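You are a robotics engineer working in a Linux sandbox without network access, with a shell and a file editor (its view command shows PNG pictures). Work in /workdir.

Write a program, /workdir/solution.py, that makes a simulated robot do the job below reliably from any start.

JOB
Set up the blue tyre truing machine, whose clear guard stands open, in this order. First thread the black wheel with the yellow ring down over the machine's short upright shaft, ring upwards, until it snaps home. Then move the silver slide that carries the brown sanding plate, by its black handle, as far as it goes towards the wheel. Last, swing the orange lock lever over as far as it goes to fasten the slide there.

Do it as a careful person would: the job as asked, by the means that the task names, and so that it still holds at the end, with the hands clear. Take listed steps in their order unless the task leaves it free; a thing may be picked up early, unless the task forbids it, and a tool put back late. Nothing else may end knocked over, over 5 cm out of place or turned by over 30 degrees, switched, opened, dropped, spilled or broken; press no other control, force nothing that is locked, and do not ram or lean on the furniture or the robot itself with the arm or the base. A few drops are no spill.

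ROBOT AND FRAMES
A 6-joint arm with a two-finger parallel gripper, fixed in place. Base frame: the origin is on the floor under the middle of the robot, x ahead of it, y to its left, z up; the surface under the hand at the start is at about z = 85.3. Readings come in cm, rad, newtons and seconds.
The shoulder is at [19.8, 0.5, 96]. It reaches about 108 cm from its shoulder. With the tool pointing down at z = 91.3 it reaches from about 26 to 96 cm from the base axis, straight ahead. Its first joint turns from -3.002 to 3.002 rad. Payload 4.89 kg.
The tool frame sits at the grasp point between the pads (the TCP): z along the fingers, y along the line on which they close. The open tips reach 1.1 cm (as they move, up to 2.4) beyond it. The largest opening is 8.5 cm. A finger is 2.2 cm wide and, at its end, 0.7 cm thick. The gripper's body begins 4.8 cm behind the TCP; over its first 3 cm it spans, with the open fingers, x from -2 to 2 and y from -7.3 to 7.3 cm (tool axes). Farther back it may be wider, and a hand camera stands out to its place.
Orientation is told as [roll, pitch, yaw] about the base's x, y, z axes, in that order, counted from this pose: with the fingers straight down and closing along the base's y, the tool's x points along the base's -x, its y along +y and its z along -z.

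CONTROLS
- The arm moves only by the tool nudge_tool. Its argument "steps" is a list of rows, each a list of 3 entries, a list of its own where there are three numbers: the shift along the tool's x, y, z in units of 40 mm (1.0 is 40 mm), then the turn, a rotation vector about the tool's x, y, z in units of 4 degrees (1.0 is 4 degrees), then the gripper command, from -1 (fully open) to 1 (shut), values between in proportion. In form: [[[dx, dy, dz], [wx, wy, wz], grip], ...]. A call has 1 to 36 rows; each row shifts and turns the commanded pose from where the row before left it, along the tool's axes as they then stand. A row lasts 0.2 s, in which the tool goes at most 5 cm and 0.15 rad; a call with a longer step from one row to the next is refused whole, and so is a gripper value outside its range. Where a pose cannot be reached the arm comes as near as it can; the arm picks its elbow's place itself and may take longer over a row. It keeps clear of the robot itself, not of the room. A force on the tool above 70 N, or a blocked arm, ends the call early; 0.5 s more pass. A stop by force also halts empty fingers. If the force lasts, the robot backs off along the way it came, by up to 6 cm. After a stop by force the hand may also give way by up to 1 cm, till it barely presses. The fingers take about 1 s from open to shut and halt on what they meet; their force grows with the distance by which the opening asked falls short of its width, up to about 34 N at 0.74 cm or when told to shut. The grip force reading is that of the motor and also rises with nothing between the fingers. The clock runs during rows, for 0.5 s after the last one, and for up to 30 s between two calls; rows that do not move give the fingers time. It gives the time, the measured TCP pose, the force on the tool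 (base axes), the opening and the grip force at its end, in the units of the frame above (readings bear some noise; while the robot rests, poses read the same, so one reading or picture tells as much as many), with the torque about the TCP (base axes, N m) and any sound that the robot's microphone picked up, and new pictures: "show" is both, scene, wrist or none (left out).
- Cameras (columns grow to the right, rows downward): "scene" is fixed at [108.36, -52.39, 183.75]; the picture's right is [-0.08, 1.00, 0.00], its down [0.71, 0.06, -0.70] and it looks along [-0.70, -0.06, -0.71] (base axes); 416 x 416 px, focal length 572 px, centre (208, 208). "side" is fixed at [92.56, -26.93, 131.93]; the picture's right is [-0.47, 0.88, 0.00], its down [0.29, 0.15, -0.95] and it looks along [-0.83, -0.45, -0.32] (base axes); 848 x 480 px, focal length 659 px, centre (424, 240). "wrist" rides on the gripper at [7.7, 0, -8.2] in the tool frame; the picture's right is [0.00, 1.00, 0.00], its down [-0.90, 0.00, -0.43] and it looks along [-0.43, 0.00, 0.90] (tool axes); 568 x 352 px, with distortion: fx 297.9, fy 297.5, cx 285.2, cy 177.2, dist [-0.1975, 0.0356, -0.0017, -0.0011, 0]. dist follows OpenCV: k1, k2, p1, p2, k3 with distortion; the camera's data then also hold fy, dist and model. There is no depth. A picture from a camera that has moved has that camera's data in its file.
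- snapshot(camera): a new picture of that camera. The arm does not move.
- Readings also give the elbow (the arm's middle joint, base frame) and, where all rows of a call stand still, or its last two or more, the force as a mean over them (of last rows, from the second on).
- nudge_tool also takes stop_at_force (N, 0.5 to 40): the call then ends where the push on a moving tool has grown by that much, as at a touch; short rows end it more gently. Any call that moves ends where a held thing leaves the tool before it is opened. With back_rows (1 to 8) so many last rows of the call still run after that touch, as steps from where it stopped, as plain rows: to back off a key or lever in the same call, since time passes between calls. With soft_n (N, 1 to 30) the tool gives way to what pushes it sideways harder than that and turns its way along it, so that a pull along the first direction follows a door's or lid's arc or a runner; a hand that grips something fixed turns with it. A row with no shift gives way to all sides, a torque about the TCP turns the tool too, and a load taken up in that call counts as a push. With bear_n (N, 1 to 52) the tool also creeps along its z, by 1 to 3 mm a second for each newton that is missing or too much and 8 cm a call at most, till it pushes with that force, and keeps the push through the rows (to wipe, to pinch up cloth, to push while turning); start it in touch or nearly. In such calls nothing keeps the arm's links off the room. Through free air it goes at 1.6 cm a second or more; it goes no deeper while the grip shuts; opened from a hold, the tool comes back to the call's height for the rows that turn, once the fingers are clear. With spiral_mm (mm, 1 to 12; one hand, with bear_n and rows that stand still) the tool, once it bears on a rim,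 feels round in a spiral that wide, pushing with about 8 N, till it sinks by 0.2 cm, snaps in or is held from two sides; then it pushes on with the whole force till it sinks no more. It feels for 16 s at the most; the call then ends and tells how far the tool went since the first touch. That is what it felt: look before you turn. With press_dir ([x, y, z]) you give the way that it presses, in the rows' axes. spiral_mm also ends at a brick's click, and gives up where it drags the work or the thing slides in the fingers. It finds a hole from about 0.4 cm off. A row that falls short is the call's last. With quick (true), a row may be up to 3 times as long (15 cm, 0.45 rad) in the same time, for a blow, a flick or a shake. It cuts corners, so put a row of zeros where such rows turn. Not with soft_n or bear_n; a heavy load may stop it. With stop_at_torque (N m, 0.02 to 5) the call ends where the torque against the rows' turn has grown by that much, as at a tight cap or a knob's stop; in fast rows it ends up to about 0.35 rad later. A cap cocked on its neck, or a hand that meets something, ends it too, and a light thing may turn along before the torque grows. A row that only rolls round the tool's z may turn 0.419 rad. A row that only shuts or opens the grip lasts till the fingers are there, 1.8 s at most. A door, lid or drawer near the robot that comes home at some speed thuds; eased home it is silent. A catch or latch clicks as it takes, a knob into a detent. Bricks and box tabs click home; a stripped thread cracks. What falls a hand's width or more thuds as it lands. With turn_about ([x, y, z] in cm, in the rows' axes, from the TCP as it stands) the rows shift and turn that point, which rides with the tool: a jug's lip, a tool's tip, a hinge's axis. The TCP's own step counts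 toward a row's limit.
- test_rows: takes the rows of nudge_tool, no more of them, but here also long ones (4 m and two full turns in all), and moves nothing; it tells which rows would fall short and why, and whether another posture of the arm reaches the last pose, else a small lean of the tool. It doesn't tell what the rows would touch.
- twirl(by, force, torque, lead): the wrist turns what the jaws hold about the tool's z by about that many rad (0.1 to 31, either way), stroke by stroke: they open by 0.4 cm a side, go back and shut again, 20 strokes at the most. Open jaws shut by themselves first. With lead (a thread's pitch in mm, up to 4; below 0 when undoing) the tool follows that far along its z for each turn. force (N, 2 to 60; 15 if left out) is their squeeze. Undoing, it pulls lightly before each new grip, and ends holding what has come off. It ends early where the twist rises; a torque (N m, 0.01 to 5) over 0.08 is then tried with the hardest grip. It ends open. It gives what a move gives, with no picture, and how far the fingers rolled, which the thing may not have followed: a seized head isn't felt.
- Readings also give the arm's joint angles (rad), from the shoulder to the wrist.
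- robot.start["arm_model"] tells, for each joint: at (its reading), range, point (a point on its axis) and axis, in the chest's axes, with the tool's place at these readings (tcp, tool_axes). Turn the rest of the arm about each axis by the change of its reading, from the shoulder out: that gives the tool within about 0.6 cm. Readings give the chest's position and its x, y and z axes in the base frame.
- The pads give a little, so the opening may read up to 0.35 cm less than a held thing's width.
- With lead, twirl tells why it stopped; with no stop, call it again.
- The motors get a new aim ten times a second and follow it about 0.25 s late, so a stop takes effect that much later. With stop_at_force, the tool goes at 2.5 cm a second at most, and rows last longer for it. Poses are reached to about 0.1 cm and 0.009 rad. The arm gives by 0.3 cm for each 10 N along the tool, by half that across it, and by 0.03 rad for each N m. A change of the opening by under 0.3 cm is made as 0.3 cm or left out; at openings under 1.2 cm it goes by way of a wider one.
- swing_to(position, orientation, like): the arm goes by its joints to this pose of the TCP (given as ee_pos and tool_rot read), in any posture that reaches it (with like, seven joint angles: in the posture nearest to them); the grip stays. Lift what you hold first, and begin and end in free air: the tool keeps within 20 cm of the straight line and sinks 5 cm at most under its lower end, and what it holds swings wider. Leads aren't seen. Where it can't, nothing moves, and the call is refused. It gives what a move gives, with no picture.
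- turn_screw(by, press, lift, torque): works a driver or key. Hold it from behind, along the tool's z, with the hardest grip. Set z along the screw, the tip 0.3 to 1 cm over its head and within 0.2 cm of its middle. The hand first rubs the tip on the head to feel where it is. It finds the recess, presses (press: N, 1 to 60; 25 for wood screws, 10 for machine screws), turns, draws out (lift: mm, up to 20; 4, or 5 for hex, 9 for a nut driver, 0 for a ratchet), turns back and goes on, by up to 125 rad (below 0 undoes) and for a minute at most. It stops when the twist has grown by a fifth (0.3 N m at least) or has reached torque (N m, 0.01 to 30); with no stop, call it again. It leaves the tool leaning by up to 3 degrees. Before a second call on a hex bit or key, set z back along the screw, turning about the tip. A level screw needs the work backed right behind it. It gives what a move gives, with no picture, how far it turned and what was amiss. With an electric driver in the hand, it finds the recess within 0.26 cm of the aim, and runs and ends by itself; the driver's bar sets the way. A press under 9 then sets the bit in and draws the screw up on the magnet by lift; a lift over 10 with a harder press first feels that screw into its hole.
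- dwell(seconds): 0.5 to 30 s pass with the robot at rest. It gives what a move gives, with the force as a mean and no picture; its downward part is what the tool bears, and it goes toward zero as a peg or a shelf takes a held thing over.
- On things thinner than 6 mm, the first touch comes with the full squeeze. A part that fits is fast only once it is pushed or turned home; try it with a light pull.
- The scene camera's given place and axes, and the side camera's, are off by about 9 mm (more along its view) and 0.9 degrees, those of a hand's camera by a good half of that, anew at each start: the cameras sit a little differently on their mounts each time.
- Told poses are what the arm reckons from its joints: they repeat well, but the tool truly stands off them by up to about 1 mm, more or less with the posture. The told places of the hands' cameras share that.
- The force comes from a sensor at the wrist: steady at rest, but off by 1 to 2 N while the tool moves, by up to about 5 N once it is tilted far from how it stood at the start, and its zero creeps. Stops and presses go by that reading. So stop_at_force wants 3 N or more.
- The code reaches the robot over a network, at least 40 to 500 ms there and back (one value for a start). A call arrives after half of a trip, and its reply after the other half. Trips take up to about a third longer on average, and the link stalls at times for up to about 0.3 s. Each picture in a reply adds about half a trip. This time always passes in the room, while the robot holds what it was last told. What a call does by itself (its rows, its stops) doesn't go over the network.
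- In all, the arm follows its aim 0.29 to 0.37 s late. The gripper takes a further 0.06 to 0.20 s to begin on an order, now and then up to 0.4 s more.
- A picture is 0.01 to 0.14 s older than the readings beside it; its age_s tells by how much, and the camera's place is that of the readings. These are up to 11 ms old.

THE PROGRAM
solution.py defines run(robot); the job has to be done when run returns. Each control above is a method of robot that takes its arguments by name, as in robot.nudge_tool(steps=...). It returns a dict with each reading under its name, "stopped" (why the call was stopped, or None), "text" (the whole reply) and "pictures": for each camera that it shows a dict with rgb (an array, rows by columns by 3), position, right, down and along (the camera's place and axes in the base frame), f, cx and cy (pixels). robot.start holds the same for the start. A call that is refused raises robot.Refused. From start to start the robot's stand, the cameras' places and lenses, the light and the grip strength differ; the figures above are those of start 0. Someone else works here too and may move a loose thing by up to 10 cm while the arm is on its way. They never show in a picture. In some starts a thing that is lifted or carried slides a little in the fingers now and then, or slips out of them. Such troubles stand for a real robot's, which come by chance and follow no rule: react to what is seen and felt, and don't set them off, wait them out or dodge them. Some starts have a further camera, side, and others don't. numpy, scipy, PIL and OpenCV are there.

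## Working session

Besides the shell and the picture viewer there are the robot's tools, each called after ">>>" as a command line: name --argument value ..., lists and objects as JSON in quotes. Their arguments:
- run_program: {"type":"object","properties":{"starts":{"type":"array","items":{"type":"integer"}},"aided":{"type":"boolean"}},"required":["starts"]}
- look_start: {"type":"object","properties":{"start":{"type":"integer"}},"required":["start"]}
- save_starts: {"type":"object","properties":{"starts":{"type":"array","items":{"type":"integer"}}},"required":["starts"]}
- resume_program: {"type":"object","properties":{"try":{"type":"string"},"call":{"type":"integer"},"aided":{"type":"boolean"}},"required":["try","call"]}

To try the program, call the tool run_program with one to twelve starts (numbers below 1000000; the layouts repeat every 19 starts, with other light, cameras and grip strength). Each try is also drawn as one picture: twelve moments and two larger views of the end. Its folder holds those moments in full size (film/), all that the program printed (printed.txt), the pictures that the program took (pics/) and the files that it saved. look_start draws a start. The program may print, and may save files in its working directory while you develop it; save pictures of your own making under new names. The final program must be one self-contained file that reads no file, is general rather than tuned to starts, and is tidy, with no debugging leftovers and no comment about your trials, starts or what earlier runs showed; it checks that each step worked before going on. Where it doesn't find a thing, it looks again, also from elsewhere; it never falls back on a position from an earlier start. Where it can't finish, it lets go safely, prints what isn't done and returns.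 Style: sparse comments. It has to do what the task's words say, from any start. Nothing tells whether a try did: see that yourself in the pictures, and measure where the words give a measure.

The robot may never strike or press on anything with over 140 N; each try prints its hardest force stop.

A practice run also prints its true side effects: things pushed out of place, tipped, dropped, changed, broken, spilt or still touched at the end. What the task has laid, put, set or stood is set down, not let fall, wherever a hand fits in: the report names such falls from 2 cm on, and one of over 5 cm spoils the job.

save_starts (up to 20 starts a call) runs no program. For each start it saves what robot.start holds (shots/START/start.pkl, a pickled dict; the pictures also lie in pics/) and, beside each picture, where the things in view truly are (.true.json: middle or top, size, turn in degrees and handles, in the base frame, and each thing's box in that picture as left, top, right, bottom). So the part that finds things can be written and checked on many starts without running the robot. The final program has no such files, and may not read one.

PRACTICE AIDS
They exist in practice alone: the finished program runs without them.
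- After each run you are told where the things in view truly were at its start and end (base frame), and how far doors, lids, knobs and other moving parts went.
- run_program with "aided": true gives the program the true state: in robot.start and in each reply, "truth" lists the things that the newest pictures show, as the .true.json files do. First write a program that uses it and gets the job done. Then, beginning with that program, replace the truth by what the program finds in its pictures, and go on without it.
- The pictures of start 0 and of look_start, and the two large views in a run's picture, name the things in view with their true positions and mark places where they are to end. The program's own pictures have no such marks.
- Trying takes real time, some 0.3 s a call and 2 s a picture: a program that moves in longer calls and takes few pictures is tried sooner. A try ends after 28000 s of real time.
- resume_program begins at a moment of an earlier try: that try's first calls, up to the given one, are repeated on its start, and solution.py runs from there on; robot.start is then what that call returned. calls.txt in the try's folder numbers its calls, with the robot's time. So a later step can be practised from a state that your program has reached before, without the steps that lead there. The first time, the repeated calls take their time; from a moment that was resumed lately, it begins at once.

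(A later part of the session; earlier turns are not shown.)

>>> run_program --starts '[4101,52817,777,960432,31415,27182,140089,6006,885511,1999,73205,412]'

```text
start 4101: the program ran to its end; ended at 158 s after 85 calls; force stops 0; side effects: none; picture: runs/026_start4101/film.png
truly, at the start (base frame, cm): truer arbor middle [30.1, -71.1, 93.8], turned to 0.0 degrees (shut 0.0, open 360.0); truer feed slide middle [24.2, -65.2, 93.8], slid to 0.0 (shut 0.0, open 2.6); truer feed lock lever middle [24.9, -62.2, 94.2], turned to 0.0 degrees (shut 0.0, open 70.0); tyre warmer plug middle [-6.1, -62.7, 94.2], turned 135.0 degrees; tyre warmer lid middle [19.0, -41.8, 93.4], turned to -0.0 degrees (shut 0.0, open 105.0); tyre warmer cord middle [2.7, -54.7, 86.1]; tyre truer plug middle [5.2, -74.0, 94.2], turned 135.0 degrees; warmer heat dial middle [22.9, -32.0, 92.5], turned to 0.0 degrees (shut 0.0, open 140.0); tyre warmer middle [21.2, -39.6, 88.9], turned 135.0 degrees; sprung abrasive plate middle [26.7, -67.7, 95.8], slid to -0.0 (shut 0.0, open 0.3); tyre truer cord middle [10.8, -71.1, 86.7]
truly, at the end (base frame, cm): truer arbor middle [30.1, -71.1, 93.8], turned to 0.9 degrees (shut 0.0, open 360.0); truer feed slide middle [26.0, -67.1, 93.8], slid to 2.59 (shut 0.0, open 2.6); truer feed lock lever middle [26.4, -62.5, 94.2], turned to 70.0 degrees (shut 0.0, open 70.0); sprung abrasive plate middle [28.5, -69.5, 95.8], slid to 0.06 (shut 0.0, open 0.3); yellow-ringed rear wheel middle [30.1, -71.1, 95.7], turned -137.0 degrees; truer guard middle [22.5, -78.2, 96.5], turned to 105.0 degrees (shut 0.0, open 105.0); tyre truer middle [28.3, -66.5, 90.9], turned 135.0 degrees; truer power switch middle [38.2, -67.9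, 92.4], slid to 0.0 (shut 0.0, open 1.0); tyre truer plug middle [5.2, -74.0, 94.2], turned 135.0 degrees; tyre truer cord middle [10.8, -71.1, 86.7]; tyre warmer lid middle [19.0, -41.8, 93.4], turned to -0.0 degrees (shut 0.0, open 105.0); tyre warmer plug middle [-6.1, -62.7, 94.2], turned 135.0 degrees; tyre warmer cord middle [2.7, -54.7, 86.1]; hex driver middle [46.0, -48.2, 93.8], turned 135.0 degrees; tyre warmer middle [21.2, -39.6, 88.9], turned 135.0 degrees; blue-ringed rear wheel middle [49.5, -64.3, 87.1], turned -175.0 degrees
truly, parts that move: truer arbor turns from 0 (shut) to 360 (open) degrees: 0 at the start, 0 to 0.9 on the way, 0.9 at the end; truer feed slide slides from 0 (shut) to 26 (open) mm: 0 at the start, 0 to 26 on the way, 25.9 at the end; truer feed lock lever turns from 0 (shut) to 70 (open) degrees: 0 at the start, 0 to 70 on the way, 70 at the end; tyre warmer lid turns from 0 (shut) to 105 (open) degrees: -0 at the start, -0 to -0 on the way, -0 at the end; warmer heat dial turns from 0 (shut) to 140 (open) degrees: 0 at the start, 0 to 0 on the way, 0 at the end; sprung abrasive plate slides from 0 (shut) to 3 (open) mm: -0 at the start, -0 to 0.7 on the way, 0.6 at the end; truer power switch slides from 0 (shut) to 10 (open) mm: 0 at the start, 0 to 0 on the way, 0 at the end; truer guard turns from 0 (shut) to 105 (open) degrees: 105 at the start, 105 to 105 on the way, 105 at the end
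Done: the wheel is home, the slide is at its stop and the lever is locked.

start 52817: the program ran to its end; ended at 150 s after 85 calls; force stops 0; side effects: none; picture: runs/026_start52817/film.png
truly, at the start (base frame, cm): truer arbor middle [30.1, -71.1, 93.8], turned to 0.0 degrees (shut 0.0, open 360.0); truer feed slide middle [24.2, -65.2, 93.8], slid to 0.0 (shut 0.0, open 2.6); truer feed lock lever middle [24.9, -62.2, 94.2], turned to 0.0 degrees (shut 0.0, open 70.0); microfibre cloth middle [38.2, -20.2, 85.3], its own corners [[52.5, -19.0, 85.3], [37.6, -6.2, 85.3], [24.6, -21.2, 85.6], [39.5, -34.0, 85.3]], 100% lying open
truly, at the end (base frame, cm): truer arbor middle [30.1, -71.1, 93.8], turned to 0.5 degrees (shut 0.0, open 360.0); truer feed slide middle [26.0, -67.1, 93.8], slid to 2.59 (shut 0.0, open 2.6); truer feed lock lever middle [26.4, -62.5, 94.2], turned to 70.0 degrees (shut 0.0, open 70.0); sprung abrasive plate middle [28.5, -69.5, 95.8], slid to 0.07 (shut 0.0, open 0.3); yellow-ringed rear wheel middle [30.1, -71.1, 95.7], turned -154.0 degrees; truer guard middle [22.5, -78.2, 96.5], turned to 105.0 degrees (shut 0.0, open 105.0); tyre truer middle [28.3, -66.5, 90.9], turned 135.0 degrees; truer power switch middle [38.2, -67.9, 92.4], slid to 0.0 (shut 0.0, open 1.0); tyre truer plug middle [5.2, -74.0, 94.2], turned 135.0 degrees; tyre truer cord middle [10.8, -71.1, 86.7]; tyre warmer lid middle [19.0, -41.8, 93.4], turned to -0.0 degrees (shut 0.0, open 105.0); tyre warmer plug middle [-6.1, -62.7, 94.2], turned 135.0 degrees; tyre warmer cord middle [2.7, -54.7, 86.1]; hex driver middle [46.0, -48.2, 93.8], turned 135.0 degrees; tyre warmer middle [21.2, -39.6, 88.9], turned 135.0 degrees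; blue-ringed rear wheel middle [49.5, -64.3, 87.1], turned -175.0 degrees
truly, parts that move: truer arbor turns from 0 (shut) to 360 (open) degrees: 0 at the start, 0 to 0.5 on the way, 0.5 at the end; truer feed slide slides from 0 (shut) to 26 (open) mm: 0 at the start, 0 to 26 on the way, 25.9 at the end; truer feed lock lever turns from 0 (shut) to 70 (open) degrees: 0 at the start, 0 to 70 on the way, 70 at the end; sprung abrasive plate slides from 0 (shut) to 3 (open) mm: -0 at the start, -0 to 0.8 on the way, 0.7 at the end; truer power switch slides from 0 (shut) to 10 (open) mm: 0 at the start, 0 to 0 on the way, 0 at the end; truer guard turns from 0 (shut) to 105 (open) degrees: 105 at the start, 105 to 105 on the way, 105 at the end; tyre warmer lid turns from 0 (shut) to 105 (open) degrees: -0 at the start, -0 to -0 on the way, -0 at the end
Done: the wheel is home, the slide is at its stop and the lever is locked.

start 777: the program ran to its end; ended at 153 s after 83 calls; force stops 0; side effects: none; picture: runs/026_start777/film.png
truly, at the start (base frame, cm): truer arbor middle [30.1, -71.1, 93.8], turned to 0.0 degrees (shut 0.0, open 360.0); truer feed slide middle [24.2, -65.2, 93.8], slid to 0.0 (shut 0.0, open 2.6); truer feed lock lever middle [24.9, -62.2, 94.2], turned to 0.0 degrees (shut 0.0, open 70.0); tyre warmer lid middle [19.0, -41.8, 93.4], turned to -0.0 degrees (shut 0.0, open 105.0); warmer heat dial middle [22.9, -32.0, 92.5], turned to 0.0 degrees (shut 0.0, open 140.0); sprung abrasive plate middle [26.7, -67.7, 95.8], slid to -0.0 (shut 0.0, open 0.3); tyre warmer middle [21.2, -39.6, 88.9], turned 135.0 degrees; hex driver middle [46.0, -48.2, 93.8], turned 135.0 degrees; hex driver middle [48.6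, -50.7, 93.8], turned 135.0 degrees; truer power switch middle [38.2, -67.9, 92.4], slid to 0.0 (shut 0.0, open 1.0); tyre truer middle [28.3, -66.5, 90.9], turned 135.0 degrees; hex driver middle [51.1, -53.2, 93.8], turned 135.0 degrees; sponge middle [46.0, -38.9, 86.9]; driver stand middle [49.9, -52.0, 87.6], turned 135.0 degrees; hex driver middle [53.7, -55.8, 93.8], turned 135.0 degrees; truer guard middle [22.5, -78.2, 96.5], turned to 105.0 degrees (shut 0.0, open 105.0)
truly, at the end (base frame, cm): truer arbor middle [30.1, -71.1, 93.8], turned to 0.8 degrees (shut 0.0, open 360.0); truer feed slide middle [26.0, -67.1, 93.8], slid to 2.59 (shut 0.0, open 2.6); truer feed lock lever middle [26.4, -62.5, 94.2], turned to 70.0 degrees (shut 0.0, open 70.0); sprung abrasive plate middle [28.5, -69.5, 95.8], slid to 0.07 (shut 0.0, open 0.3); yellow-ringed rear wheel middle [30.1, -71.1, 95.7], turned -139.0 degrees; truer guard middle [22.5, -78.2, 96.5], turned to 105.0 degrees (shut 0.0, open 105.0); tyre truer middle [28.3, -66.5, 90.9], turned 135.0 degrees; truer power switch middle [38.2, -67.9, 92.4], slid to 0.0 (shut 0.0, open 1.0); tyre truer plug middle [5.2, -74.0, 94.2], turned 135.0 degrees; tyre truer cord middle [10.8, -71.1, 86.7]; tyre warmer lid middle [19.0, -41.8, 93.4], turned to -0.0 degrees (shut 0.0, open 105.0); tyre warmer plug middle [-6.1, -62.7, 94.2], turned 135.0 degrees; tyre warmer cord middle [2.7, -54.7, 86.1]; hex driver middle [46.0, -48.2, 93.8], turned 135.0 degrees; tyre warmer middle [21.2, -39.6, 88.9], turned 135.0 degrees; blue-ringed rear wheel middle [49.5, -64.3, 87.1], turned -175.0 degrees
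truly, parts that move: truer arbor turns from 0 (shut) to 360 (open) degrees: 0 at the start, 0 to 0.8 on the way, 0.8 at the end; truer feed slide slides from 0 (shut) to 26 (open) mm: 0 at the start, 0 to 26 on the way, 25.9 at the end; truer feed lock lever turns from 0 (shut) to 70 (open) degrees: 0 at the start, 0 to 70 on the way, 70 at the end; tyre warmer lid turns from 0 (shut) to 105 (open) degrees: -0 at the start, -0 to -0 on the way, -0 at the end; warmer heat dial turns from 0 (shut) to 140 (open) degrees: 0 at the start, 0 to 0 on the way, 0 at the end; sprung abrasive plate slides from 0 (shut) to 3 (open) mm: -0 at the start, -0 to 0.7 on the way, 0.7 at the end; truer power switch slides from 0 (shut) to 10 (open) mm: 0 at the start, 0 to 0 on the way, 0 at the end; truer guard turns from 0 (shut) to 105 (open) degrees: 105 at the start, 105 to 105 on the way, 105 at the end
Done: the wheel is home, the slide is at its stop and the lever is locked.

start 960432: the program ran to its end; ended at 150 s after 86 calls; force stops 0; side effects: none; picture: runs/026_start960432/film.png
truly, at the start (base frame, cm): truer arbor middle [33.6, -74.6, 93.8], turned to 0.0 degrees (shut 0.0, open 360.0); truer feed slide middle [27.7, -68.8, 93.8], slid to 0.0 (shut 0.0, open 2.6); truer feed lock lever middle [28.4, -65.7, 94.2], turned to 0.0 degrees (shut 0.0, open 70.0); tyre warmer lid middle [22.6, -45.3, 93.4], turned to -0.0 degrees (shut 0.0, open 105.0); warmer heat dial middle [26.4, -35.5, 92.5], turned to 0.0 degrees (shut 0.0, open 140.0); tyre warmer middle [24.7, -43.1, 88.9], turned 135.0 degrees; hex driver middle [49.6, -51.7, 93.8], turned 135.0 degrees; hex driver middle [52.1, -54.2, 93.8], turned 135.0 degrees; sponge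 middle [49.5, -42.4, 86.9]; sprung abrasive plate middle [30.2, -71.2, 95.8], slid to -0.0 (shut 0.0, open 0.3); hex driver middle [54.7, -56.8, 93.8], turned 135.0 degrees; driver stand middle [53.4, -55.5, 87.6], turned 135.0 degrees; truer power switch middle [41.7, -71.4, 92.4], slid to 0.0 (shut 0.0, open 1.0); hex driver middle [57.2, -59.3, 93.8], turned 135.0 degrees; microfibre cloth middle [41.7, -23.7, 85.3], its own corners [[56.1, -22.6, 85.3], [41.1, -9.7, 85.3], [28.1, -24.7, 85.6], [43.1, -37.5, 85.3]], 100% lying open; tyre truer middle [31.8, -70.0, 90.9], turned 135.0 degrees
truly, at the end (base frame, cm): truer arbor middle [33.6, -74.6, 93.8], turned to 0.9 degrees (shut 0.0, open 360.0); truer feed slide middle [29.6, -70.6, 93.8], slid to 2.6 (shut 0.0, open 2.6); truer feed lock lever middle [29.9, -66.0, 94.2], turned to 70.0 degrees (shut 0.0, open 70.0); sprung abrasive plate middle [32.0, -73.0, 95.8], slid to 0.06 (shut 0.0, open 0.3); yellow-ringed rear wheel middle [33.6, -74.6, 95.7], turned -137.0 degrees; truer guard middle [26.0, -81.7, 96.5], turned to 105.0 degrees (shut 0.0, open 105.0); tyre truer middle [31.8, -70.0, 90.9], turned 135.0 degrees; truer power switch middle [41.7, -71.4, 92.4], slid to 0.0 (shut 0.0, open 1.0); tyre truer plug middle [8.8, -77.5, 94.2], turned 135.0 degrees; tyre truer cord middle [14.3, -74.7, 86.7]; tyre warmer lid middle [22.6, -45.3, 93.4], turned to -0.0 degrees (shut 0.0, open 105.0); tyre warmer plug middle [-2.6, -66.2, 94.2], turned 135.0 degrees; tyre warmer cord middle [6.3, -58.3, 86.1]; hex driver middle [49.6, -51.7, 93.8], turned 135.0 degrees; tyre warmer middle [24.7, -43.1, 88.9], turned 135.0 degrees; blue-ringed rear wheel middle [53.0, -67.9, 87.1], turned -175.0 degrees
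truly, parts that move: truer arbor turns from 0 (shut) to 360 (open) degrees: 0 at the start, 0 to 0.9 on the way, 0.9 at the end; truer feed slide slides from 0 (shut) to 26 (open) mm: 0 at the start, 0 to 26 on the way, 26 at the end; truer feed lock lever turns from 0 (shut) to 70 (open) degrees: 0 at the start, 0 to 70 on the way, 70 at the end; tyre warmer lid turns from 0 (shut) to 105 (open) degrees: -0 at the start, -0 to -0 on the way, -0 at the end; warmer heat dial turns from 0 (shut) to 140 (open) degrees: 0 at the start, 0 to 0 on the way, 0 at the end; sprung abrasive plate slides from 0 (shut) to 3 (open) mm: -0 at the start, -0 to 0.7 on the way, 0.6 at the end; truer power switch slides from 0 (shut) to 10 (open) mm: 0 at the start, 0 to 0 on the way, 0 at the end; truer guard turns from 0 (shut) to 105 (open) degrees: 105 at the start, 105 to 105 on the way, 105 at the end
Done: the wheel is home, the slide is at its stop and the lever is locked.

start 31415: the program ran to its end; ended at 153 s after 92 calls; force stops 0; side effects: none; picture: runs/026_start31415/film.png
truly, at the start (base frame, cm): truer arbor middle [30.1, -71.1, 93.8], turned to 0.0 degrees (shut 0.0, open 360.0); truer feed slide middle [24.2, -65.2, 93.8], slid to 0.0 (shut 0.0, open 2.6); truer feed lock lever middle [24.9, -62.2, 94.2], turned to 0.0 degrees (shut 0.0, open 70.0); microfibre cloth middle [38.2, -20.2, 85.3], its own corners [[52.5, -19.0, 85.3], [37.6, -6.2, 85.3], [24.6, -21.2, 85.6], [39.5, -34.0, 85.3]], 100% lying open
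truly, at the end (base frame, cm): truer arbor middle [30.1, -71.1, 93.8], turned to 1.0 degrees (shut 0.0, open 360.0); truer feed slide middle [26.1, -67.1, 93.8], slid to 2.59 (shut 0.0, open 2.6); truer feed lock lever middle [26.4, -62.5, 94.2], turned to 70.0 degrees (shut 0.0, open 70.0); sprung abrasive plate middle [28.5, -69.5, 95.8], slid to 0.07 (shut 0.0, open 0.3); yellow-ringed rear wheel middle [30.1, -71.1, 95.7], turned -169.0 degrees; truer guard middle [22.5, -78.2, 96.5], turned to 105.0 degrees (shut 0.0, open 105.0); tyre truer middle [28.3, -66.5, 90.9], turned 135.0 degrees; truer power switch middle [38.2, -67.9, 92.4], slid to 0.0 (shut 0.0, open 1.0); tyre truer plug middle [5.2, -74.0, 94.2], turned 135.0 degrees; tyre truer cord middle [10.8, -71.1, 86.7]; tyre warmer lid middle [19.0, -41.8, 93.4], turned to -0.0 degrees (shut 0.0, open 105.0); tyre warmer plug middle [-6.1, -62.7, 94.2], turned 135.0 degrees; tyre warmer cord middle [2.7, -54.7, 86.1]; tyre warmer middle [21.2, -39.6, 88.9], turned 135.0 degrees; hex driver middle [46.0, -48.2, 93.8], turned 135.0 degrees; blue-ringed rear wheel middle [49.5, -64.3, 87.1], turned -175.0 degrees
truly, parts that move: truer arbor turns from 0 (shut) to 360 (open) degrees: 0 at the start, 0 to 1 on the way, 1 at the end; truer feed slide slides from 0 (shut) to 26 (open) mm: 0 at the start, 0 to 26 on the way, 25.9 at the end; truer feed lock lever turns from 0 (shut) to 70 (open) degrees: 0 at the start, 0 to 70 on the way, 70 at the end; sprung abrasive plate slides from 0 (shut) to 3 (open) mm: -0 at the start, -0 to 0.7 on the way, 0.7 at the end; truer power switch slides from 0 (shut) to 10 (open) mm: 0 at the start, 0 to 0 on the way, 0 at the end; truer guard turns from 0 (shut) to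 105 (open) degrees: 105 at the start, 105 to 105 on the way, 105 at the end; tyre warmer lid turns from 0 (shut) to 105 (open) degrees: -0 at the start, -0 to -0 on the way, -0 at the end
Done: the wheel is home, the slide is at its stop and the lever is locked.

start 27182: the program ran to its end; ended at 164 s after 88 calls; force stops 0; side effects: none; picture: runs/026_start27182/film.png
truly, at the start (base frame, cm): truer arbor middle [26.5, -74.6, 93.8], turned to 0.0 degrees (shut 0.0, open 360.0); truer feed slide middle [20.7, -68.8, 93.8], slid to 0.0 (shut 0.0, open 2.6); truer feed lock lever middle [21.3, -65.7, 94.2], turned to 0.0 degrees (shut 0.0, open 70.0); tyre warmer lid middle [15.5, -45.3, 93.4], turned to -0.0 degrees (shut 0.0, open 105.0); warmer heat dial middle [19.4, -35.5, 92.5], turned to 0.0 degrees (shut 0.0, open 140.0); tyre warmer middle [17.7, -43.1, 88.9], turned 135.0 degrees; sprung abrasive plate middle [23.1, -71.2, 95.8], slid to -0.0 (shut 0.0, open 0.3); hex driver middle [42.5, -51.7, 93.8], turned 135.0 degrees; sponge middle [42.4, -42.4, 86.9]; hex driver middle [45.0, -54.2, 93.8], turned 135.0 degrees; tyre truer middle [24.7, -70.0, 90.9], turned 135.0 degrees; truer power switch middle [34.6, -71.4, 92.4], slid to 0.0 (shut 0.0, open 1.0); microfibre cloth middle [34.7, -23.7, 85.3], its own corners [[49.0, -22.6, 85.3], [34.0, -9.7, 85.3], [21.1, -24.7, 85.6], [36.0, -37.5, 85.3]], 100% lying open; tyre warmer cord middle [-0.8, -58.3, 86.1]; hex driver middle [47.6, -56.8, 93.8], turned 135.0 degrees; driver stand middle [46.3, -55.5, 87.6], turned 135.0 degrees
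truly, at the end (base frame, cm): truer arbor middle [26.5, -74.6, 93.8], turned to 1.4 degrees (shut 0.0, open 360.0); truer feed slide middle [22.5, -70.6, 93.8], slid to 2.59 (shut 0.0, open 2.6); truer feed lock lever middle [22.8, -66.0, 94.2], turned to 70.0 degrees (shut 0.0, open 70.0); sprung abrasive plate middle [24.9, -73.0, 95.8], slid to 0.07 (shut 0.0, open 0.3); yellow-ringed rear wheel middle [26.5, -74.6, 95.7], turned -169.0 degrees; truer guard middle [19.0, -81.7, 96.5], turned to 105.0 degrees (shut 0.0, open 105.0); tyre truer middle [24.8, -70.0, 90.9], turned 135.0 degrees; truer power switch middle [34.7, -71.4, 92.4], slid to 0.0 (shut 0.0, open 1.0); tyre truer plug middle [1.7, -77.5, 94.2], turned 135.0 degrees; tyre truer cord middle [7.3, -74.7, 86.7]; tyre warmer lid middle [15.5, -45.3, 93.4], turned to -0.0 degrees (shut 0.0, open 105.0); tyre warmer plug middle [-9.6, -66.2, 94.2], turned 135.0 degrees; tyre warmer cord middle [-0.8, -58.3, 86.1]; hex driver middle [42.5, -51.7, 93.8], turned 135.0 degrees; tyre warmer middle [17.7, -43.1, 88.9], turned 135.0 degrees; blue-ringed rear wheel middle [46.0, -67.9, 87.1], turned -175.0 degrees
truly, parts that move: truer arbor turns from 0 (shut) to 360 (open) degrees: 0 at the start, 0 to 1.4 on the way, 1.4 at the end; truer feed slide slides from 0 (shut) to 26 (open) mm: 0 at the start, 0 to 26 on the way, 25.9 at the end; truer feed lock lever turns from 0 (shut) to 70 (open) degrees: 0 at the start, 0 to 70 on the way, 70 at the end; tyre warmer lid turns from 0 (shut) to 105 (open) degrees: -0 at the start, -0 to -0 on the way, -0 at the end; warmer heat dial turns from 0 (shut) to 140 (open) degrees: 0 at the start, 0 to 0 on the way, 0 at the end; sprung abrasive plate slides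 from 0 (shut) to 3 (open) mm: -0 at the start, -0 to 0.7 on the way, 0.7 at the end; truer power switch slides from 0 (shut) to 10 (open) mm: 0 at the start, 0 to 0 on the way, 0 at the end; truer guard turns from 0 (shut) to 105 (open) degrees: 105 at the start, 105 to 105 on the way, 105 at the end
Done: the wheel is home, the slide is at its stop and the lever is locked.

start 140089: the program ran to its end; ended at 151 s after 82 calls; force stops 0; side effects: none; picture: runs/026_start140089/film.png
truly, at the start (base frame, cm): truer arbor middle [30.1, -71.1, 93.8], turned to 0.0 degrees (shut 0.0, open 360.0); truer feed slide middle [24.2, -65.2, 93.8], slid to 0.0 (shut 0.0, open 2.6); truer feed lock lever middle [24.9, -62.2, 94.2], turned to 0.0 degrees (shut 0.0, open 70.0); tyre warmer lid middle [19.0, -41.8, 93.4], turned to -0.0 degrees (shut 0.0, open 105.0); sprung abrasive plate middle [26.7, -67.7, 95.8], slid to -0.0 (shut 0.0, open 0.3); tyre warmer middle [21.2, -39.6, 88.9], turned 135.0 degrees; warmer heat dial middle [22.9, -32.0, 92.5], turned to 0.0 degrees (shut 0.0, open 140.0); tyre truer middle [28.3, -66.5, 90.9], turned 135.0 degrees; truer power switch middle [38.2, -67.9, 92.4], slid to 0.0 (shut 0.0, open 1.0); truer guard middle [22.5, -78.2, 96.5], turned to 105.0 degrees (shut 0.0, open 105.0); tyre warmer cord middle [2.7, -54.7, 86.1]; tyre truer plug middle [5.2, -74.0, 94.2], turned 135.0 degrees; hex driver middle [46.0, -48.2, 93.8], turned 135.0 degrees; tyre warmer plug middle [-6.1, -62.7, 94.2], turned 135.0 degrees; tyre truer cord middle [10.8, -71.1, 86.7]; hex driver middle [48.6, -50.7, 93.8], turned 135.0 degrees
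truly, at the end (base frame, cm): truer arbor middle [30.1, -71.1, 93.8], turned to 0.6 degrees (shut 0.0, open 360.0); truer feed slide middle [26.0, -67.1, 93.8], slid to 2.6 (shut 0.0, open 2.6); truer feed lock lever middle [26.4, -62.5, 94.2], turned to 70.0 degrees (shut 0.0, open 70.0); sprung abrasive plate middle [28.5, -69.5, 95.8], slid to 0.07 (shut 0.0, open 0.3); yellow-ringed rear wheel middle [30.1, -71.1, 95.7], turned -169.0 degrees; truer guard middle [22.5, -78.2, 96.5], turned to 105.0 degrees (shut 0.0, open 105.0); tyre truer middle [28.3, -66.5, 90.9], turned 135.0 degrees; truer power switch middle [38.2, -67.9, 92.4], slid to 0.0 (shut 0.0, open 1.0); tyre truer plug middle [5.2, -74.0, 94.2], turned 135.0 degrees; tyre truer cord middle [10.8, -71.1, 86.7]; tyre warmer lid middle [19.0, -41.8, 93.4], turned to -0.0 degrees (shut 0.0, open 105.0); tyre warmer plug middle [-6.1, -62.7, 94.2], turned 135.0 degrees; tyre warmer cord middle [2.7, -54.7, 86.1]; hex driver middle [46.0, -48.2, 93.8], turned 135.0 degrees; tyre warmer middle [21.2, -39.6, 88.9], turned 135.0 degrees; blue-ringed rear wheel middle [49.5, -64.3, 87.1], turned -175.0 degrees
truly, parts that move: truer arbor turns from 0 (shut) to 360 (open) degrees: 0 at the start, -0.2 to 0.6 on the way, 0.6 at the end; truer feed slide slides from 0 (shut) to 26 (open) mm: 0 at the start, 0 to 26 on the way, 26 at the end; truer feed lock lever turns from 0 (shut) to 70 (open) degrees: 0 at the start, 0 to 70 on the way, 70 at the end; tyre warmer lid turns from 0 (shut) to 105 (open) degrees: -0 at the start, -0 to -0 on the way, -0 at the end; sprung abrasive plate slides from 0 (shut) to 3 (open) mm: -0 at the start, -0 to 0.7 on the way, 0.7 at the end; warmer heat dial turns from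 0 (shut) to 140 (open) degrees: 0 at the start, 0 to 0 on the way, 0 at the end; truer power switch slides from 0 (shut) to 10 (open) mm: 0 at the start, 0 to 0 on the way, 0 at the end; truer guard turns from 0 (shut) to 105 (open) degrees: 105 at the start, 105 to 105 on the way, 105 at the end
Done: the wheel is home, the slide is at its stop and the lever is locked.

start 6006: the program ran to its end; ended at 157 s after 82 calls; force stops 0; side effects: none; picture: runs/026_start6006/film.png
truly, at the start (base frame, cm): truer arbor middle [30.1, -71.1, 93.8], turned to 0.0 degrees (shut 0.0, open 360.0); truer feed slide middle [24.2, -65.2, 93.8], slid to 0.0 (shut 0.0, open 2.6); truer feed lock lever middle [24.9, -62.2, 94.2], turned to 0.0 degrees (shut 0.0, open 70.0); sponge middle [46.0, -38.9, 86.9]; microfibre cloth middle [38.2, -20.2, 85.3], its own corners [[52.5, -19.0, 85.3], [37.6, -6.2, 85.3], [24.6, -21.2, 85.6], [39.5, -34.0, 85.3]], 100% lying open; hex driver middle [46.0, -48.2, 93.8], turned 135.0 degrees; dusting brush middle [61.4, -38.5, 85.8], turned -155.0 degrees; warmer heat dial middle [22.9, -32.0, 92.5], turned to 0.0 degrees (shut 0.0, open 140.0); hex driver middle [48.6, -50.7, 93.8], turned 135.0 degrees; hex driver middle [51.1, -53.2, 93.8], turned 135.0 degrees; driver stand middle [49.9, -52.0, 87.6], turned 135.0 degrees; hex driver middle [53.7, -55.8, 93.8], turned 135.0 degrees; tyre warmer lid middle [19.0, -41.8, 93.4], turned to -0.0 degrees (shut 0.0, open 105.0); tyre warmer middle [21.2, -39.6, 88.9], turned 135.0 degrees
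truly, at the end (base frame, cm): truer arbor middle [30.1, -71.1, 93.8], turned to 0.8 degrees (shut 0.0, open 360.0); truer feed slide middle [26.0, -67.1, 93.8], slid to 2.59 (shut 0.0, open 2.6); truer feed lock lever middle [26.4, -62.5, 94.2], turned to 70.0 degrees (shut 0.0, open 70.0); sprung abrasive plate middle [28.5, -69.5, 95.8], slid to 0.06 (shut 0.0, open 0.3); yellow-ringed rear wheel middle [30.1, -71.1, 95.7], turned -137.0 degrees; truer guard middle [22.5, -78.2, 96.5], turned to 105.0 degrees (shut 0.0, open 105.0); tyre truer middle [28.3, -66.5, 90.9], turned 135.0 degrees; truer power switch middle [38.2, -67.9, 92.4], slid to 0.0 (shut 0.0, open 1.0); tyre truer plug middle [5.2, -74.0, 94.2], turned 135.0 degrees; tyre truer cord middle [10.8, -71.1, 86.7]; tyre warmer lid middle [19.0, -41.8, 93.4], turned to -0.0 degrees (shut 0.0, open 105.0); tyre warmer plug middle [-6.1, -62.7, 94.2], turned 135.0 degrees; tyre warmer cord middle [2.7, -54.7, 86.1]; hex driver middle [46.0, -48.2, 93.8], turned 135.0 degrees; tyre warmer middle [21.2, -39.6, 88.9], turned 135.0 degrees; blue-ringed rear wheel middle [49.5, -64.3, 87.1], turned -175.0 degrees
truly, parts that move: truer arbor turns from 0 (shut) to 360 (open) degrees: 0 at the start, -0.1 to 0.8 on the way, 0.8 at the end; truer feed slide slides from 0 (shut) to 26 (open) mm: 0 at the start, 0 to 26 on the way, 25.9 at the end; truer feed lock lever turns from 0 (shut) to 70 (open) degrees: 0 at the start, 0 to 70 on the way, 70 at the end; warmer heat dial turns from 0 (shut) to 140 (open) degrees: 0 at the start, 0 to 0 on the way, 0 at the end; tyre warmer lid turns from 0 (shut) to 105 (open) degrees: -0 at the start, -0 to -0 on the way, -0 at the end; sprung abrasive plate slides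 from 0 (shut) to 3 (open) mm: -0 at the start, -0 to 0.7 on the way, 0.6 at the end; truer power switch slides from 0 (shut) to 10 (open) mm: 0 at the start, 0 to 0 on the way, 0 at the end; truer guard turns from 0 (shut) to 105 (open) degrees: 105 at the start, 105 to 105 on the way, 105 at the end
Done: the wheel is home, the slide is at its stop and the lever is locked.

start 885511: the program ran to its end; ended at 160 s after 82 calls; force stops 0; side effects: none; picture: runs/026_start885511/film.png
truly, at the start (base frame, cm): truer arbor middle [30.1, -71.1, 93.8], turned to 0.0 degrees (shut 0.0, open 360.0); truer feed slide middle [24.2, -65.2, 93.8], slid to 0.0 (shut 0.0, open 2.6); truer feed lock lever middle [24.9, -62.2, 94.2], turned to 0.0 degrees (shut 0.0, open 70.0); tyre warmer plug middle [-6.1, -62.7, 94.2], turned 135.0 degrees; tyre truer plug middle [5.2, -74.0, 94.2], turned 135.0 degrees; tyre warmer cord middle [2.7, -54.7, 86.1]; tyre warmer lid middle [19.0, -41.8, 93.4], turned to -0.0 degrees (shut 0.0, open 105.0); tyre truer cord middle [10.8, -71.1, 86.7]; sprung abrasive plate middle [26.7, -67.7, 95.8], slid to -0.0 (shut 0.0, open 0.3); truer guard middle [22.5, -78.2, 96.5], turned to 105.0 degrees (shut 0.0, open 105.0)
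truly, at the end (base frame, cm): truer arbor middle [30.1, -71.1, 93.8], turned to 0.2 degrees (shut 0.0, open 360.0); truer feed slide middle [26.0, -67.1, 93.8], slid to 2.59 (shut 0.0, open 2.6); truer feed lock lever middle [26.4, -62.5, 94.2], turned to 70.0 degrees (shut 0.0, open 70.0); sprung abrasive plate middle [28.5, -69.5, 95.8], slid to 0.07 (shut 0.0, open 0.3); yellow-ringed rear wheel middle [30.1, -71.1, 95.7], turned -155.0 degrees; truer guard middle [22.5, -78.2, 96.5], turned to 105.0 degrees (shut 0.0, open 105.0); tyre truer middle [28.3, -66.5, 90.9], turned 135.0 degrees; truer power switch middle [38.2, -67.9, 92.4], slid to 0.0 (shut 0.0, open 1.0); tyre truer plug middle [5.2, -74.0, 94.2], turned 135.0 degrees; tyre truer cord middle [10.8, -71.1, 86.7]; tyre warmer lid middle [19.0, -41.8, 93.4], turned to -0.0 degrees (shut 0.0, open 105.0); tyre warmer plug middle [-6.1, -62.7, 94.2], turned 135.0 degrees; tyre warmer cord middle [2.7, -54.7, 86.1]; hex driver middle [46.0, -48.2, 93.8], turned 135.0 degrees; tyre warmer middle [21.2, -39.6, 88.9], turned 135.0 degrees; blue-ringed rear wheel middle [49.5, -64.3, 87.1], turned -175.0 degrees
truly, parts that move: truer arbor turns from 0 (shut) to 360 (open) degrees: 0 at the start, 0 to 0.2 on the way, 0.2 at the end; truer feed slide slides from 0 (shut) to 26 (open) mm: 0 at the start, 0 to 26 on the way, 25.9 at the end; truer feed lock lever turns from 0 (shut) to 70 (open) degrees: 0 at the start, 0 to 70 on the way, 70 at the end; tyre warmer lid turns from 0 (shut) to 105 (open) degrees: -0 at the start, -0 to -0 on the way, -0 at the end; sprung abrasive plate slides from 0 (shut) to 3 (open) mm: -0 at the start, -0 to 0.8 on the way, 0.7 at the end; truer guard turns from 0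 (shut) to 105 (open) degrees: 105 at the start, 105 to 105 on the way, 105 at the end; truer power switch slides from 0 (shut) to 10 (open) mm: 0 at the start, 0 to 0 on the way, 0 at the end
Done: the wheel is home, the slide is at its stop and the lever is locked.

start 1999: the program ran to its end; ended at 155 s after 86 calls; force stops 0; side effects: none; picture: runs/026_start1999/film.png
truly, at the start (base frame, cm): truer arbor middle [33.6, -74.6, 93.8], turned to 0.0 degrees (shut 0.0, open 360.0); truer feed slide middle [27.7, -68.8, 93.8], slid to 0.0 (shut 0.0, open 2.6); truer feed lock lever middle [28.4, -65.7, 94.2], turned to 0.0 degrees (shut 0.0, open 70.0); warmer heat dial middle [26.4, -35.5, 92.5], turned to 0.0 degrees (shut 0.0, open 140.0); tyre warmer lid middle [22.6, -45.3, 93.4], turned to -0.0 degrees (shut 0.0, open 105.0); hex driver middle [49.6, -51.7, 93.8], turned 135.0 degrees; sponge middle [49.5, -42.4, 86.9]; tyre warmer middle [24.7, -43.1, 88.9], turned 135.0 degrees; hex driver middle [52.1, -54.2, 93.8], turned 135.0 degrees; microfibre cloth middle [41.7, -23.7, 85.3], its own corners [[56.1, -22.6, 85.3], [41.1, -9.7, 85.3], [28.1, -24.7, 85.6], [43.1, -37.5, 85.3]], 100% lying open; hex driver middle [54.7, -56.8, 93.8], turned 135.0 degrees; driver stand middle [53.4, -55.5, 87.6], turned 135.0 degrees; hex driver middle [57.2, -59.3, 93.8], turned 135.0 degrees; dusting brush middle [64.9, -42.0, 85.8], turned -155.0 degrees; sprung abrasive plate middle [30.2, -71.2, 95.8], slid to -0.0 (shut 0.0, open 0.3); truer power switch middle [41.7, -71.4, 92.4], slid to 0.0 (shut 0.0, open 1.0)
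truly, at the end (base frame, cm): truer arbor middle [33.6, -74.6, 93.8], turned to 4.5 degrees (shut 0.0, open 360.0); truer feed slide middle [29.6, -70.6, 93.8], slid to 2.59 (shut 0.0, open 2.6); truer feed lock lever middle [29.9, -66.0, 94.2], turned to 70.0 degrees (shut 0.0, open 70.0); sprung abrasive plate middle [32.0, -73.0, 95.8], slid to 0.06 (shut 0.0, open 0.3); yellow-ringed rear wheel middle [33.6, -74.6, 95.7], turned -166.0 degrees; truer guard middle [26.0, -81.7, 96.5], turned to 105.0 degrees (shut 0.0, open 105.0); tyre truer middle [31.8, -70.0, 90.9], turned 135.0 degrees; truer power switch middle [41.7, -71.4, 92.4], slid to 0.0 (shut 0.0, open 1.0); tyre truer plug middle [8.8, -77.5, 94.2], turned 135.0 degrees; tyre truer cord middle [14.3, -74.7, 86.7]; tyre warmer lid middle [22.6, -45.3, 93.4], turned to -0.0 degrees (shut 0.0, open 105.0); tyre warmer plug middle [-2.6, -66.2, 94.2], turned 135.0 degrees; tyre warmer cord middle [6.3, -58.3, 86.1]; hex driver middle [49.6, -51.7, 93.8], turned 135.0 degrees; tyre warmer middle [24.7, -43.1, 88.9], turned 135.0 degrees; blue-ringed rear wheel middle [53.0, -67.9, 87.1], turned -175.0 degrees
truly, parts that move: truer arbor turns from 0 (shut) to 360 (open) degrees: 0 at the start, 0 to 4.5 on the way, 4.5 at the end; truer feed slide slides from 0 (shut) to 26 (open) mm: 0 at the start, 0 to 26 on the way, 25.9 at the end; truer feed lock lever turns from 0 (shut) to 70 (open) degrees: 0 at the start, 0 to 70 on the way, 70 at the end; warmer heat dial turns from 0 (shut) to 140 (open) degrees: 0 at the start, 0 to 0 on the way, 0 at the end; tyre warmer lid turns from 0 (shut) to 105 (open) degrees: -0 at the start, -0 to -0 on the way, -0 at the end; sprung abrasive plate slides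 from 0 (shut) to 3 (open) mm: -0 at the start, -0 to 0.6 on the way, 0.6 at the end; truer power switch slides from 0 (shut) to 10 (open) mm: 0 at the start, 0 to 0 on the way, 0 at the end; truer guard turns from 0 (shut) to 105 (open) degrees: 105 at the start, 105 to 105 on the way, 105 at the end
Done: the wheel is home, the slide is at its stop and the lever is locked.

start 73205: the program ran to its end; ended at 177 s after 84 calls; force stops 0; side effects: none; picture: runs/026_start73205/film.png
truly, at the start (base frame, cm): truer arbor middle [30.1, -71.1, 93.8], turned to 0.0 degrees (shut 0.0, open 360.0); truer feed slide middle [24.2, -65.2, 93.8], slid to 0.0 (shut 0.0, open 2.6); truer feed lock lever middle [24.9, -62.2, 94.2], turned to 0.0 degrees (shut 0.0, open 70.0); tyre warmer plug middle [-6.1, -62.7, 94.2], turned 135.0 degrees; tyre warmer lid middle [19.0, -41.8, 93.4], turned to -0.0 degrees (shut 0.0, open 105.0); tyre warmer cord middle [2.7, -54.7, 86.1]; tyre truer plug middle [5.2, -74.0, 94.2], turned 135.0 degrees; warmer heat dial middle [22.9, -32.0, 92.5], turned to 0.0 degrees (shut 0.0, open 140.0); tyre warmer middle [21.2, -39.6, 88.9], turned 135.0 degrees; sprung abrasive plate middle [26.7, -67.7, 95.8], slid to -0.0 (shut 0.0, open 0.3); tyre truer cord middle [10.8, -71.1, 86.7]; truer guard middle [22.5, -78.2, 96.5], turned to 105.0 degrees (shut 0.0, open 105.0)
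truly, at the end (base frame, cm): truer arbor middle [30.1, -71.1, 93.8], turned to 1.0 degrees (shut 0.0, open 360.0); truer feed slide middle [26.0, -67.1, 93.8], slid to 2.6 (shut 0.0, open 2.6); truer feed lock lever middle [26.4, -62.5, 94.2], turned to 70.0 degrees (shut 0.0, open 70.0); sprung abrasive plate middle [28.5, -69.5, 95.8], slid to 0.07 (shut 0.0, open 0.3); yellow-ringed rear wheel middle [30.1, -71.1, 95.7], turned -139.0 degrees; truer guard middle [22.5, -78.2, 96.5], turned to 105.0 degrees (shut 0.0, open 105.0); tyre truer middle [28.3, -66.5, 90.9], turned 135.0 degrees; truer power switch middle [38.2, -67.9, 92.4], slid to 0.0 (shut 0.0, open 1.0); tyre truer plug middle [5.2, -74.0, 94.2], turned 135.0 degrees; tyre truer cord middle [10.8, -71.1, 86.7]; tyre warmer lid middle [19.0, -41.8, 93.4], turned to -0.0 degrees (shut 0.0, open 105.0); tyre warmer plug middle [-6.1, -62.7, 94.2], turned 135.0 degrees; tyre warmer cord middle [2.7, -54.7, 86.1]; hex driver middle [46.0, -48.2, 93.8], turned 135.0 degrees; blue-ringed rear wheel middle [49.5, -64.3, 87.1], turned -175.0 degrees; tyre warmer middle [21.2, -39.6, 88.9], turned 135.0 degrees
truly, parts that move: truer arbor turns from 0 (shut) to 360 (open) degrees: 0 at the start, 0 to 1 on the way, 1 at the end; truer feed slide slides from 0 (shut) to 26 (open) mm: 0 at the start, 0 to 26 on the way, 26 at the end; truer feed lock lever turns from 0 (shut) to 70 (open) degrees: 0 at the start, 0 to 70 on the way, 70 at the end; tyre warmer lid turns from 0 (shut) to 105 (open) degrees: -0 at the start, -0 to -0 on the way, -0 at the end; warmer heat dial turns from 0 (shut) to 140 (open) degrees: 0 at the start, 0 to 0 on the way, 0 at the end; sprung abrasive plate slides from 0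 (shut) to 3 (open) mm: -0 at the start, -0 to 0.7 on the way, 0.7 at the end; truer guard turns from 0 (shut) to 105 (open) degrees: 105 at the start, 105 to 105 on the way, 105 at the end; truer power switch slides from 0 (shut) to 10 (open) mm: 0 at the start, 0 to 0 on the way, 0 at the end
Done: the wheel is home, the slide is at its stop and the lever is locked.

start 412: the program ran to its end; ended at 143 s after 87 calls; force stops 0; side effects: none; picture: runs/026_start412/film.png
truly, at the start (base frame, cm): truer arbor middle [33.6, -74.6, 93.8], turned to 0.0 degrees (shut 0.0, open 360.0); truer feed slide middle [27.7, -68.8, 93.8], slid to 0.0 (shut 0.0, open 2.6); truer feed lock lever middle [28.4, -65.7, 94.2], turned to 0.0 degrees (shut 0.0, open 70.0); warmer heat dial middle [26.4, -35.5, 92.5], turned to 0.0 degrees (shut 0.0, open 140.0); tyre warmer lid middle [22.6, -45.3, 93.4], turned to -0.0 degrees (shut 0.0, open 105.0); tyre warmer middle [24.7, -43.1, 88.9], turned 135.0 degrees; hex driver middle [49.6, -51.7, 93.8], turned 135.0 degrees; sponge middle [49.5, -42.4, 86.9]; microfibre cloth middle [41.7, -23.7, 85.3], its own corners [[56.1, -22.6, 85.3], [41.1, -9.7, 85.3], [28.1, -24.7, 85.6], [43.1, -37.5, 85.3]], 100% lying open; sprung abrasive plate middle [30.2, -71.2, 95.8], slid to -0.0 (shut 0.0, open 0.3); hex driver middle [52.1, -54.2, 93.8], turned 135.0 degrees
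truly, at the end (base frame, cm): truer arbor middle [33.6, -74.6, 93.8], turned to 1.1 degrees (shut 0.0, open 360.0); truer feed slide middle [29.6, -70.6, 93.8], slid to 2.59 (shut 0.0, open 2.6); truer feed lock lever middle [29.9, -66.0, 94.2], turned to 70.0 degrees (shut 0.0, open 70.0); sprung abrasive plate middle [32.0, -73.0, 95.8], slid to 0.07 (shut 0.0, open 0.3); yellow-ringed rear wheel middle [33.6, -74.6, 95.7], turned -139.0 degrees; truer guard middle [26.0, -81.7, 96.5], turned to 105.0 degrees (shut 0.0, open 105.0); tyre truer middle [31.8, -70.0, 90.9], turned 135.0 degrees; truer power switch middle [41.7, -71.4, 92.4], slid to 0.0 (shut 0.0, open 1.0); tyre truer plug middle [8.8, -77.5, 94.2], turned 135.0 degrees; tyre truer cord middle [14.3, -74.7, 86.7]; tyre warmer lid middle [22.6, -45.3, 93.4], turned to -0.0 degrees (shut 0.0, open 105.0); tyre warmer plug middle [-2.6, -66.2, 94.2], turned 135.0 degrees; tyre warmer cord middle [6.3, -58.3, 86.1]; tyre warmer middle [24.7, -43.1, 88.9], turned 135.0 degrees; hex driver middle [49.6, -51.7, 93.8], turned 135.0 degrees; blue-ringed rear wheel middle [53.0, -67.9, 87.1], turned -175.0 degrees
truly, parts that move: truer arbor turns from 0 (shut) to 360 (open) degrees: 0 at the start, 0 to 1.1 on the way, 1.1 at the end; truer feed slide slides from 0 (shut) to 26 (open) mm: 0 at the start, 0 to 26 on the way, 25.9 at the end; truer feed lock lever turns from 0 (shut) to 70 (open) degrees: 0 at the start, 0 to 70 on the way, 70 at the end; warmer heat dial turns from 0 (shut) to 140 (open) degrees: 0 at the start, 0 to 0 on the way, 0 at the end; tyre warmer lid turns from 0 (shut) to 105 (open) degrees: -0 at the start, -0 to -0 on the way, -0 at the end; sprung abrasive plate slides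 from 0 (shut) to 3 (open) mm: -0 at the start, -0 to 0.7 on the way, 0.7 at the end; truer guard turns from 0 (shut) to 105 (open) degrees: 105 at the start, 105 to 105 on the way, 105 at the end; truer power switch slides from 0 (shut) to 10 (open) mm: 0 at the start, 0 to 0 on the way, 0 at the end
Done: the wheel is home, the slide is at its stop and the lever is locked.
```

```bash
cd /workdir && cmp solution.py dev/sol_v3.py && echo same && wc -l solution.py && python3 -m py_compile solution.py && grep -nE "open\(|imwrite|truth|pickle|\.save\(|np\.load" solution.py; grep -n "#" solution.py | head -60; ls runs | tail -14; ls runs/026_start412; cat runs/026_start412/printed.txt
```

```text
same
1217 solution.py
72:# ---------------------------------------------------------------- pictures
184:# ---------------------------------------------------------------- finding the machine
356:# ---------------------------------------------------------------- finding the wheel
508:# ---------------------------------------------------------------- room for the hand
523:# Lower and upper corners: box, switch, slide with motor and lever, shaft, guard, wall, bench.
578:# ---------------------------------------------------------------- the arm
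733:# ---------------------------------------------------------------- the job
741:        self.earlier = []       # views up to the first sight of the wheel
742:        self.home = None        # where it stood then
744:        self.taken_at = None    # the pose at which the fingers shut on it
745:        self.barred = []        # poses in which the arm was stopped
746:        self.held = None        # the wheel in the tool's frame
748:    # -- looking
850:    # -- the wheel
984:        righting = []           # by heading: the cost of standing up a wheel that lies at home
1123:    # -- slide and lever
025_start26
025_start27
026_start140089
026_start1999
026_start27182
026_start31415
026_start4101
026_start412
026_start52817
026_start6006
026_start73205
026_start777
026_start885511
026_start960432
calls.txt
film
film.png
pics
printed.txt
solution.py
Done: the wheel is home, the slide is at its stop and the lever is locked.
```

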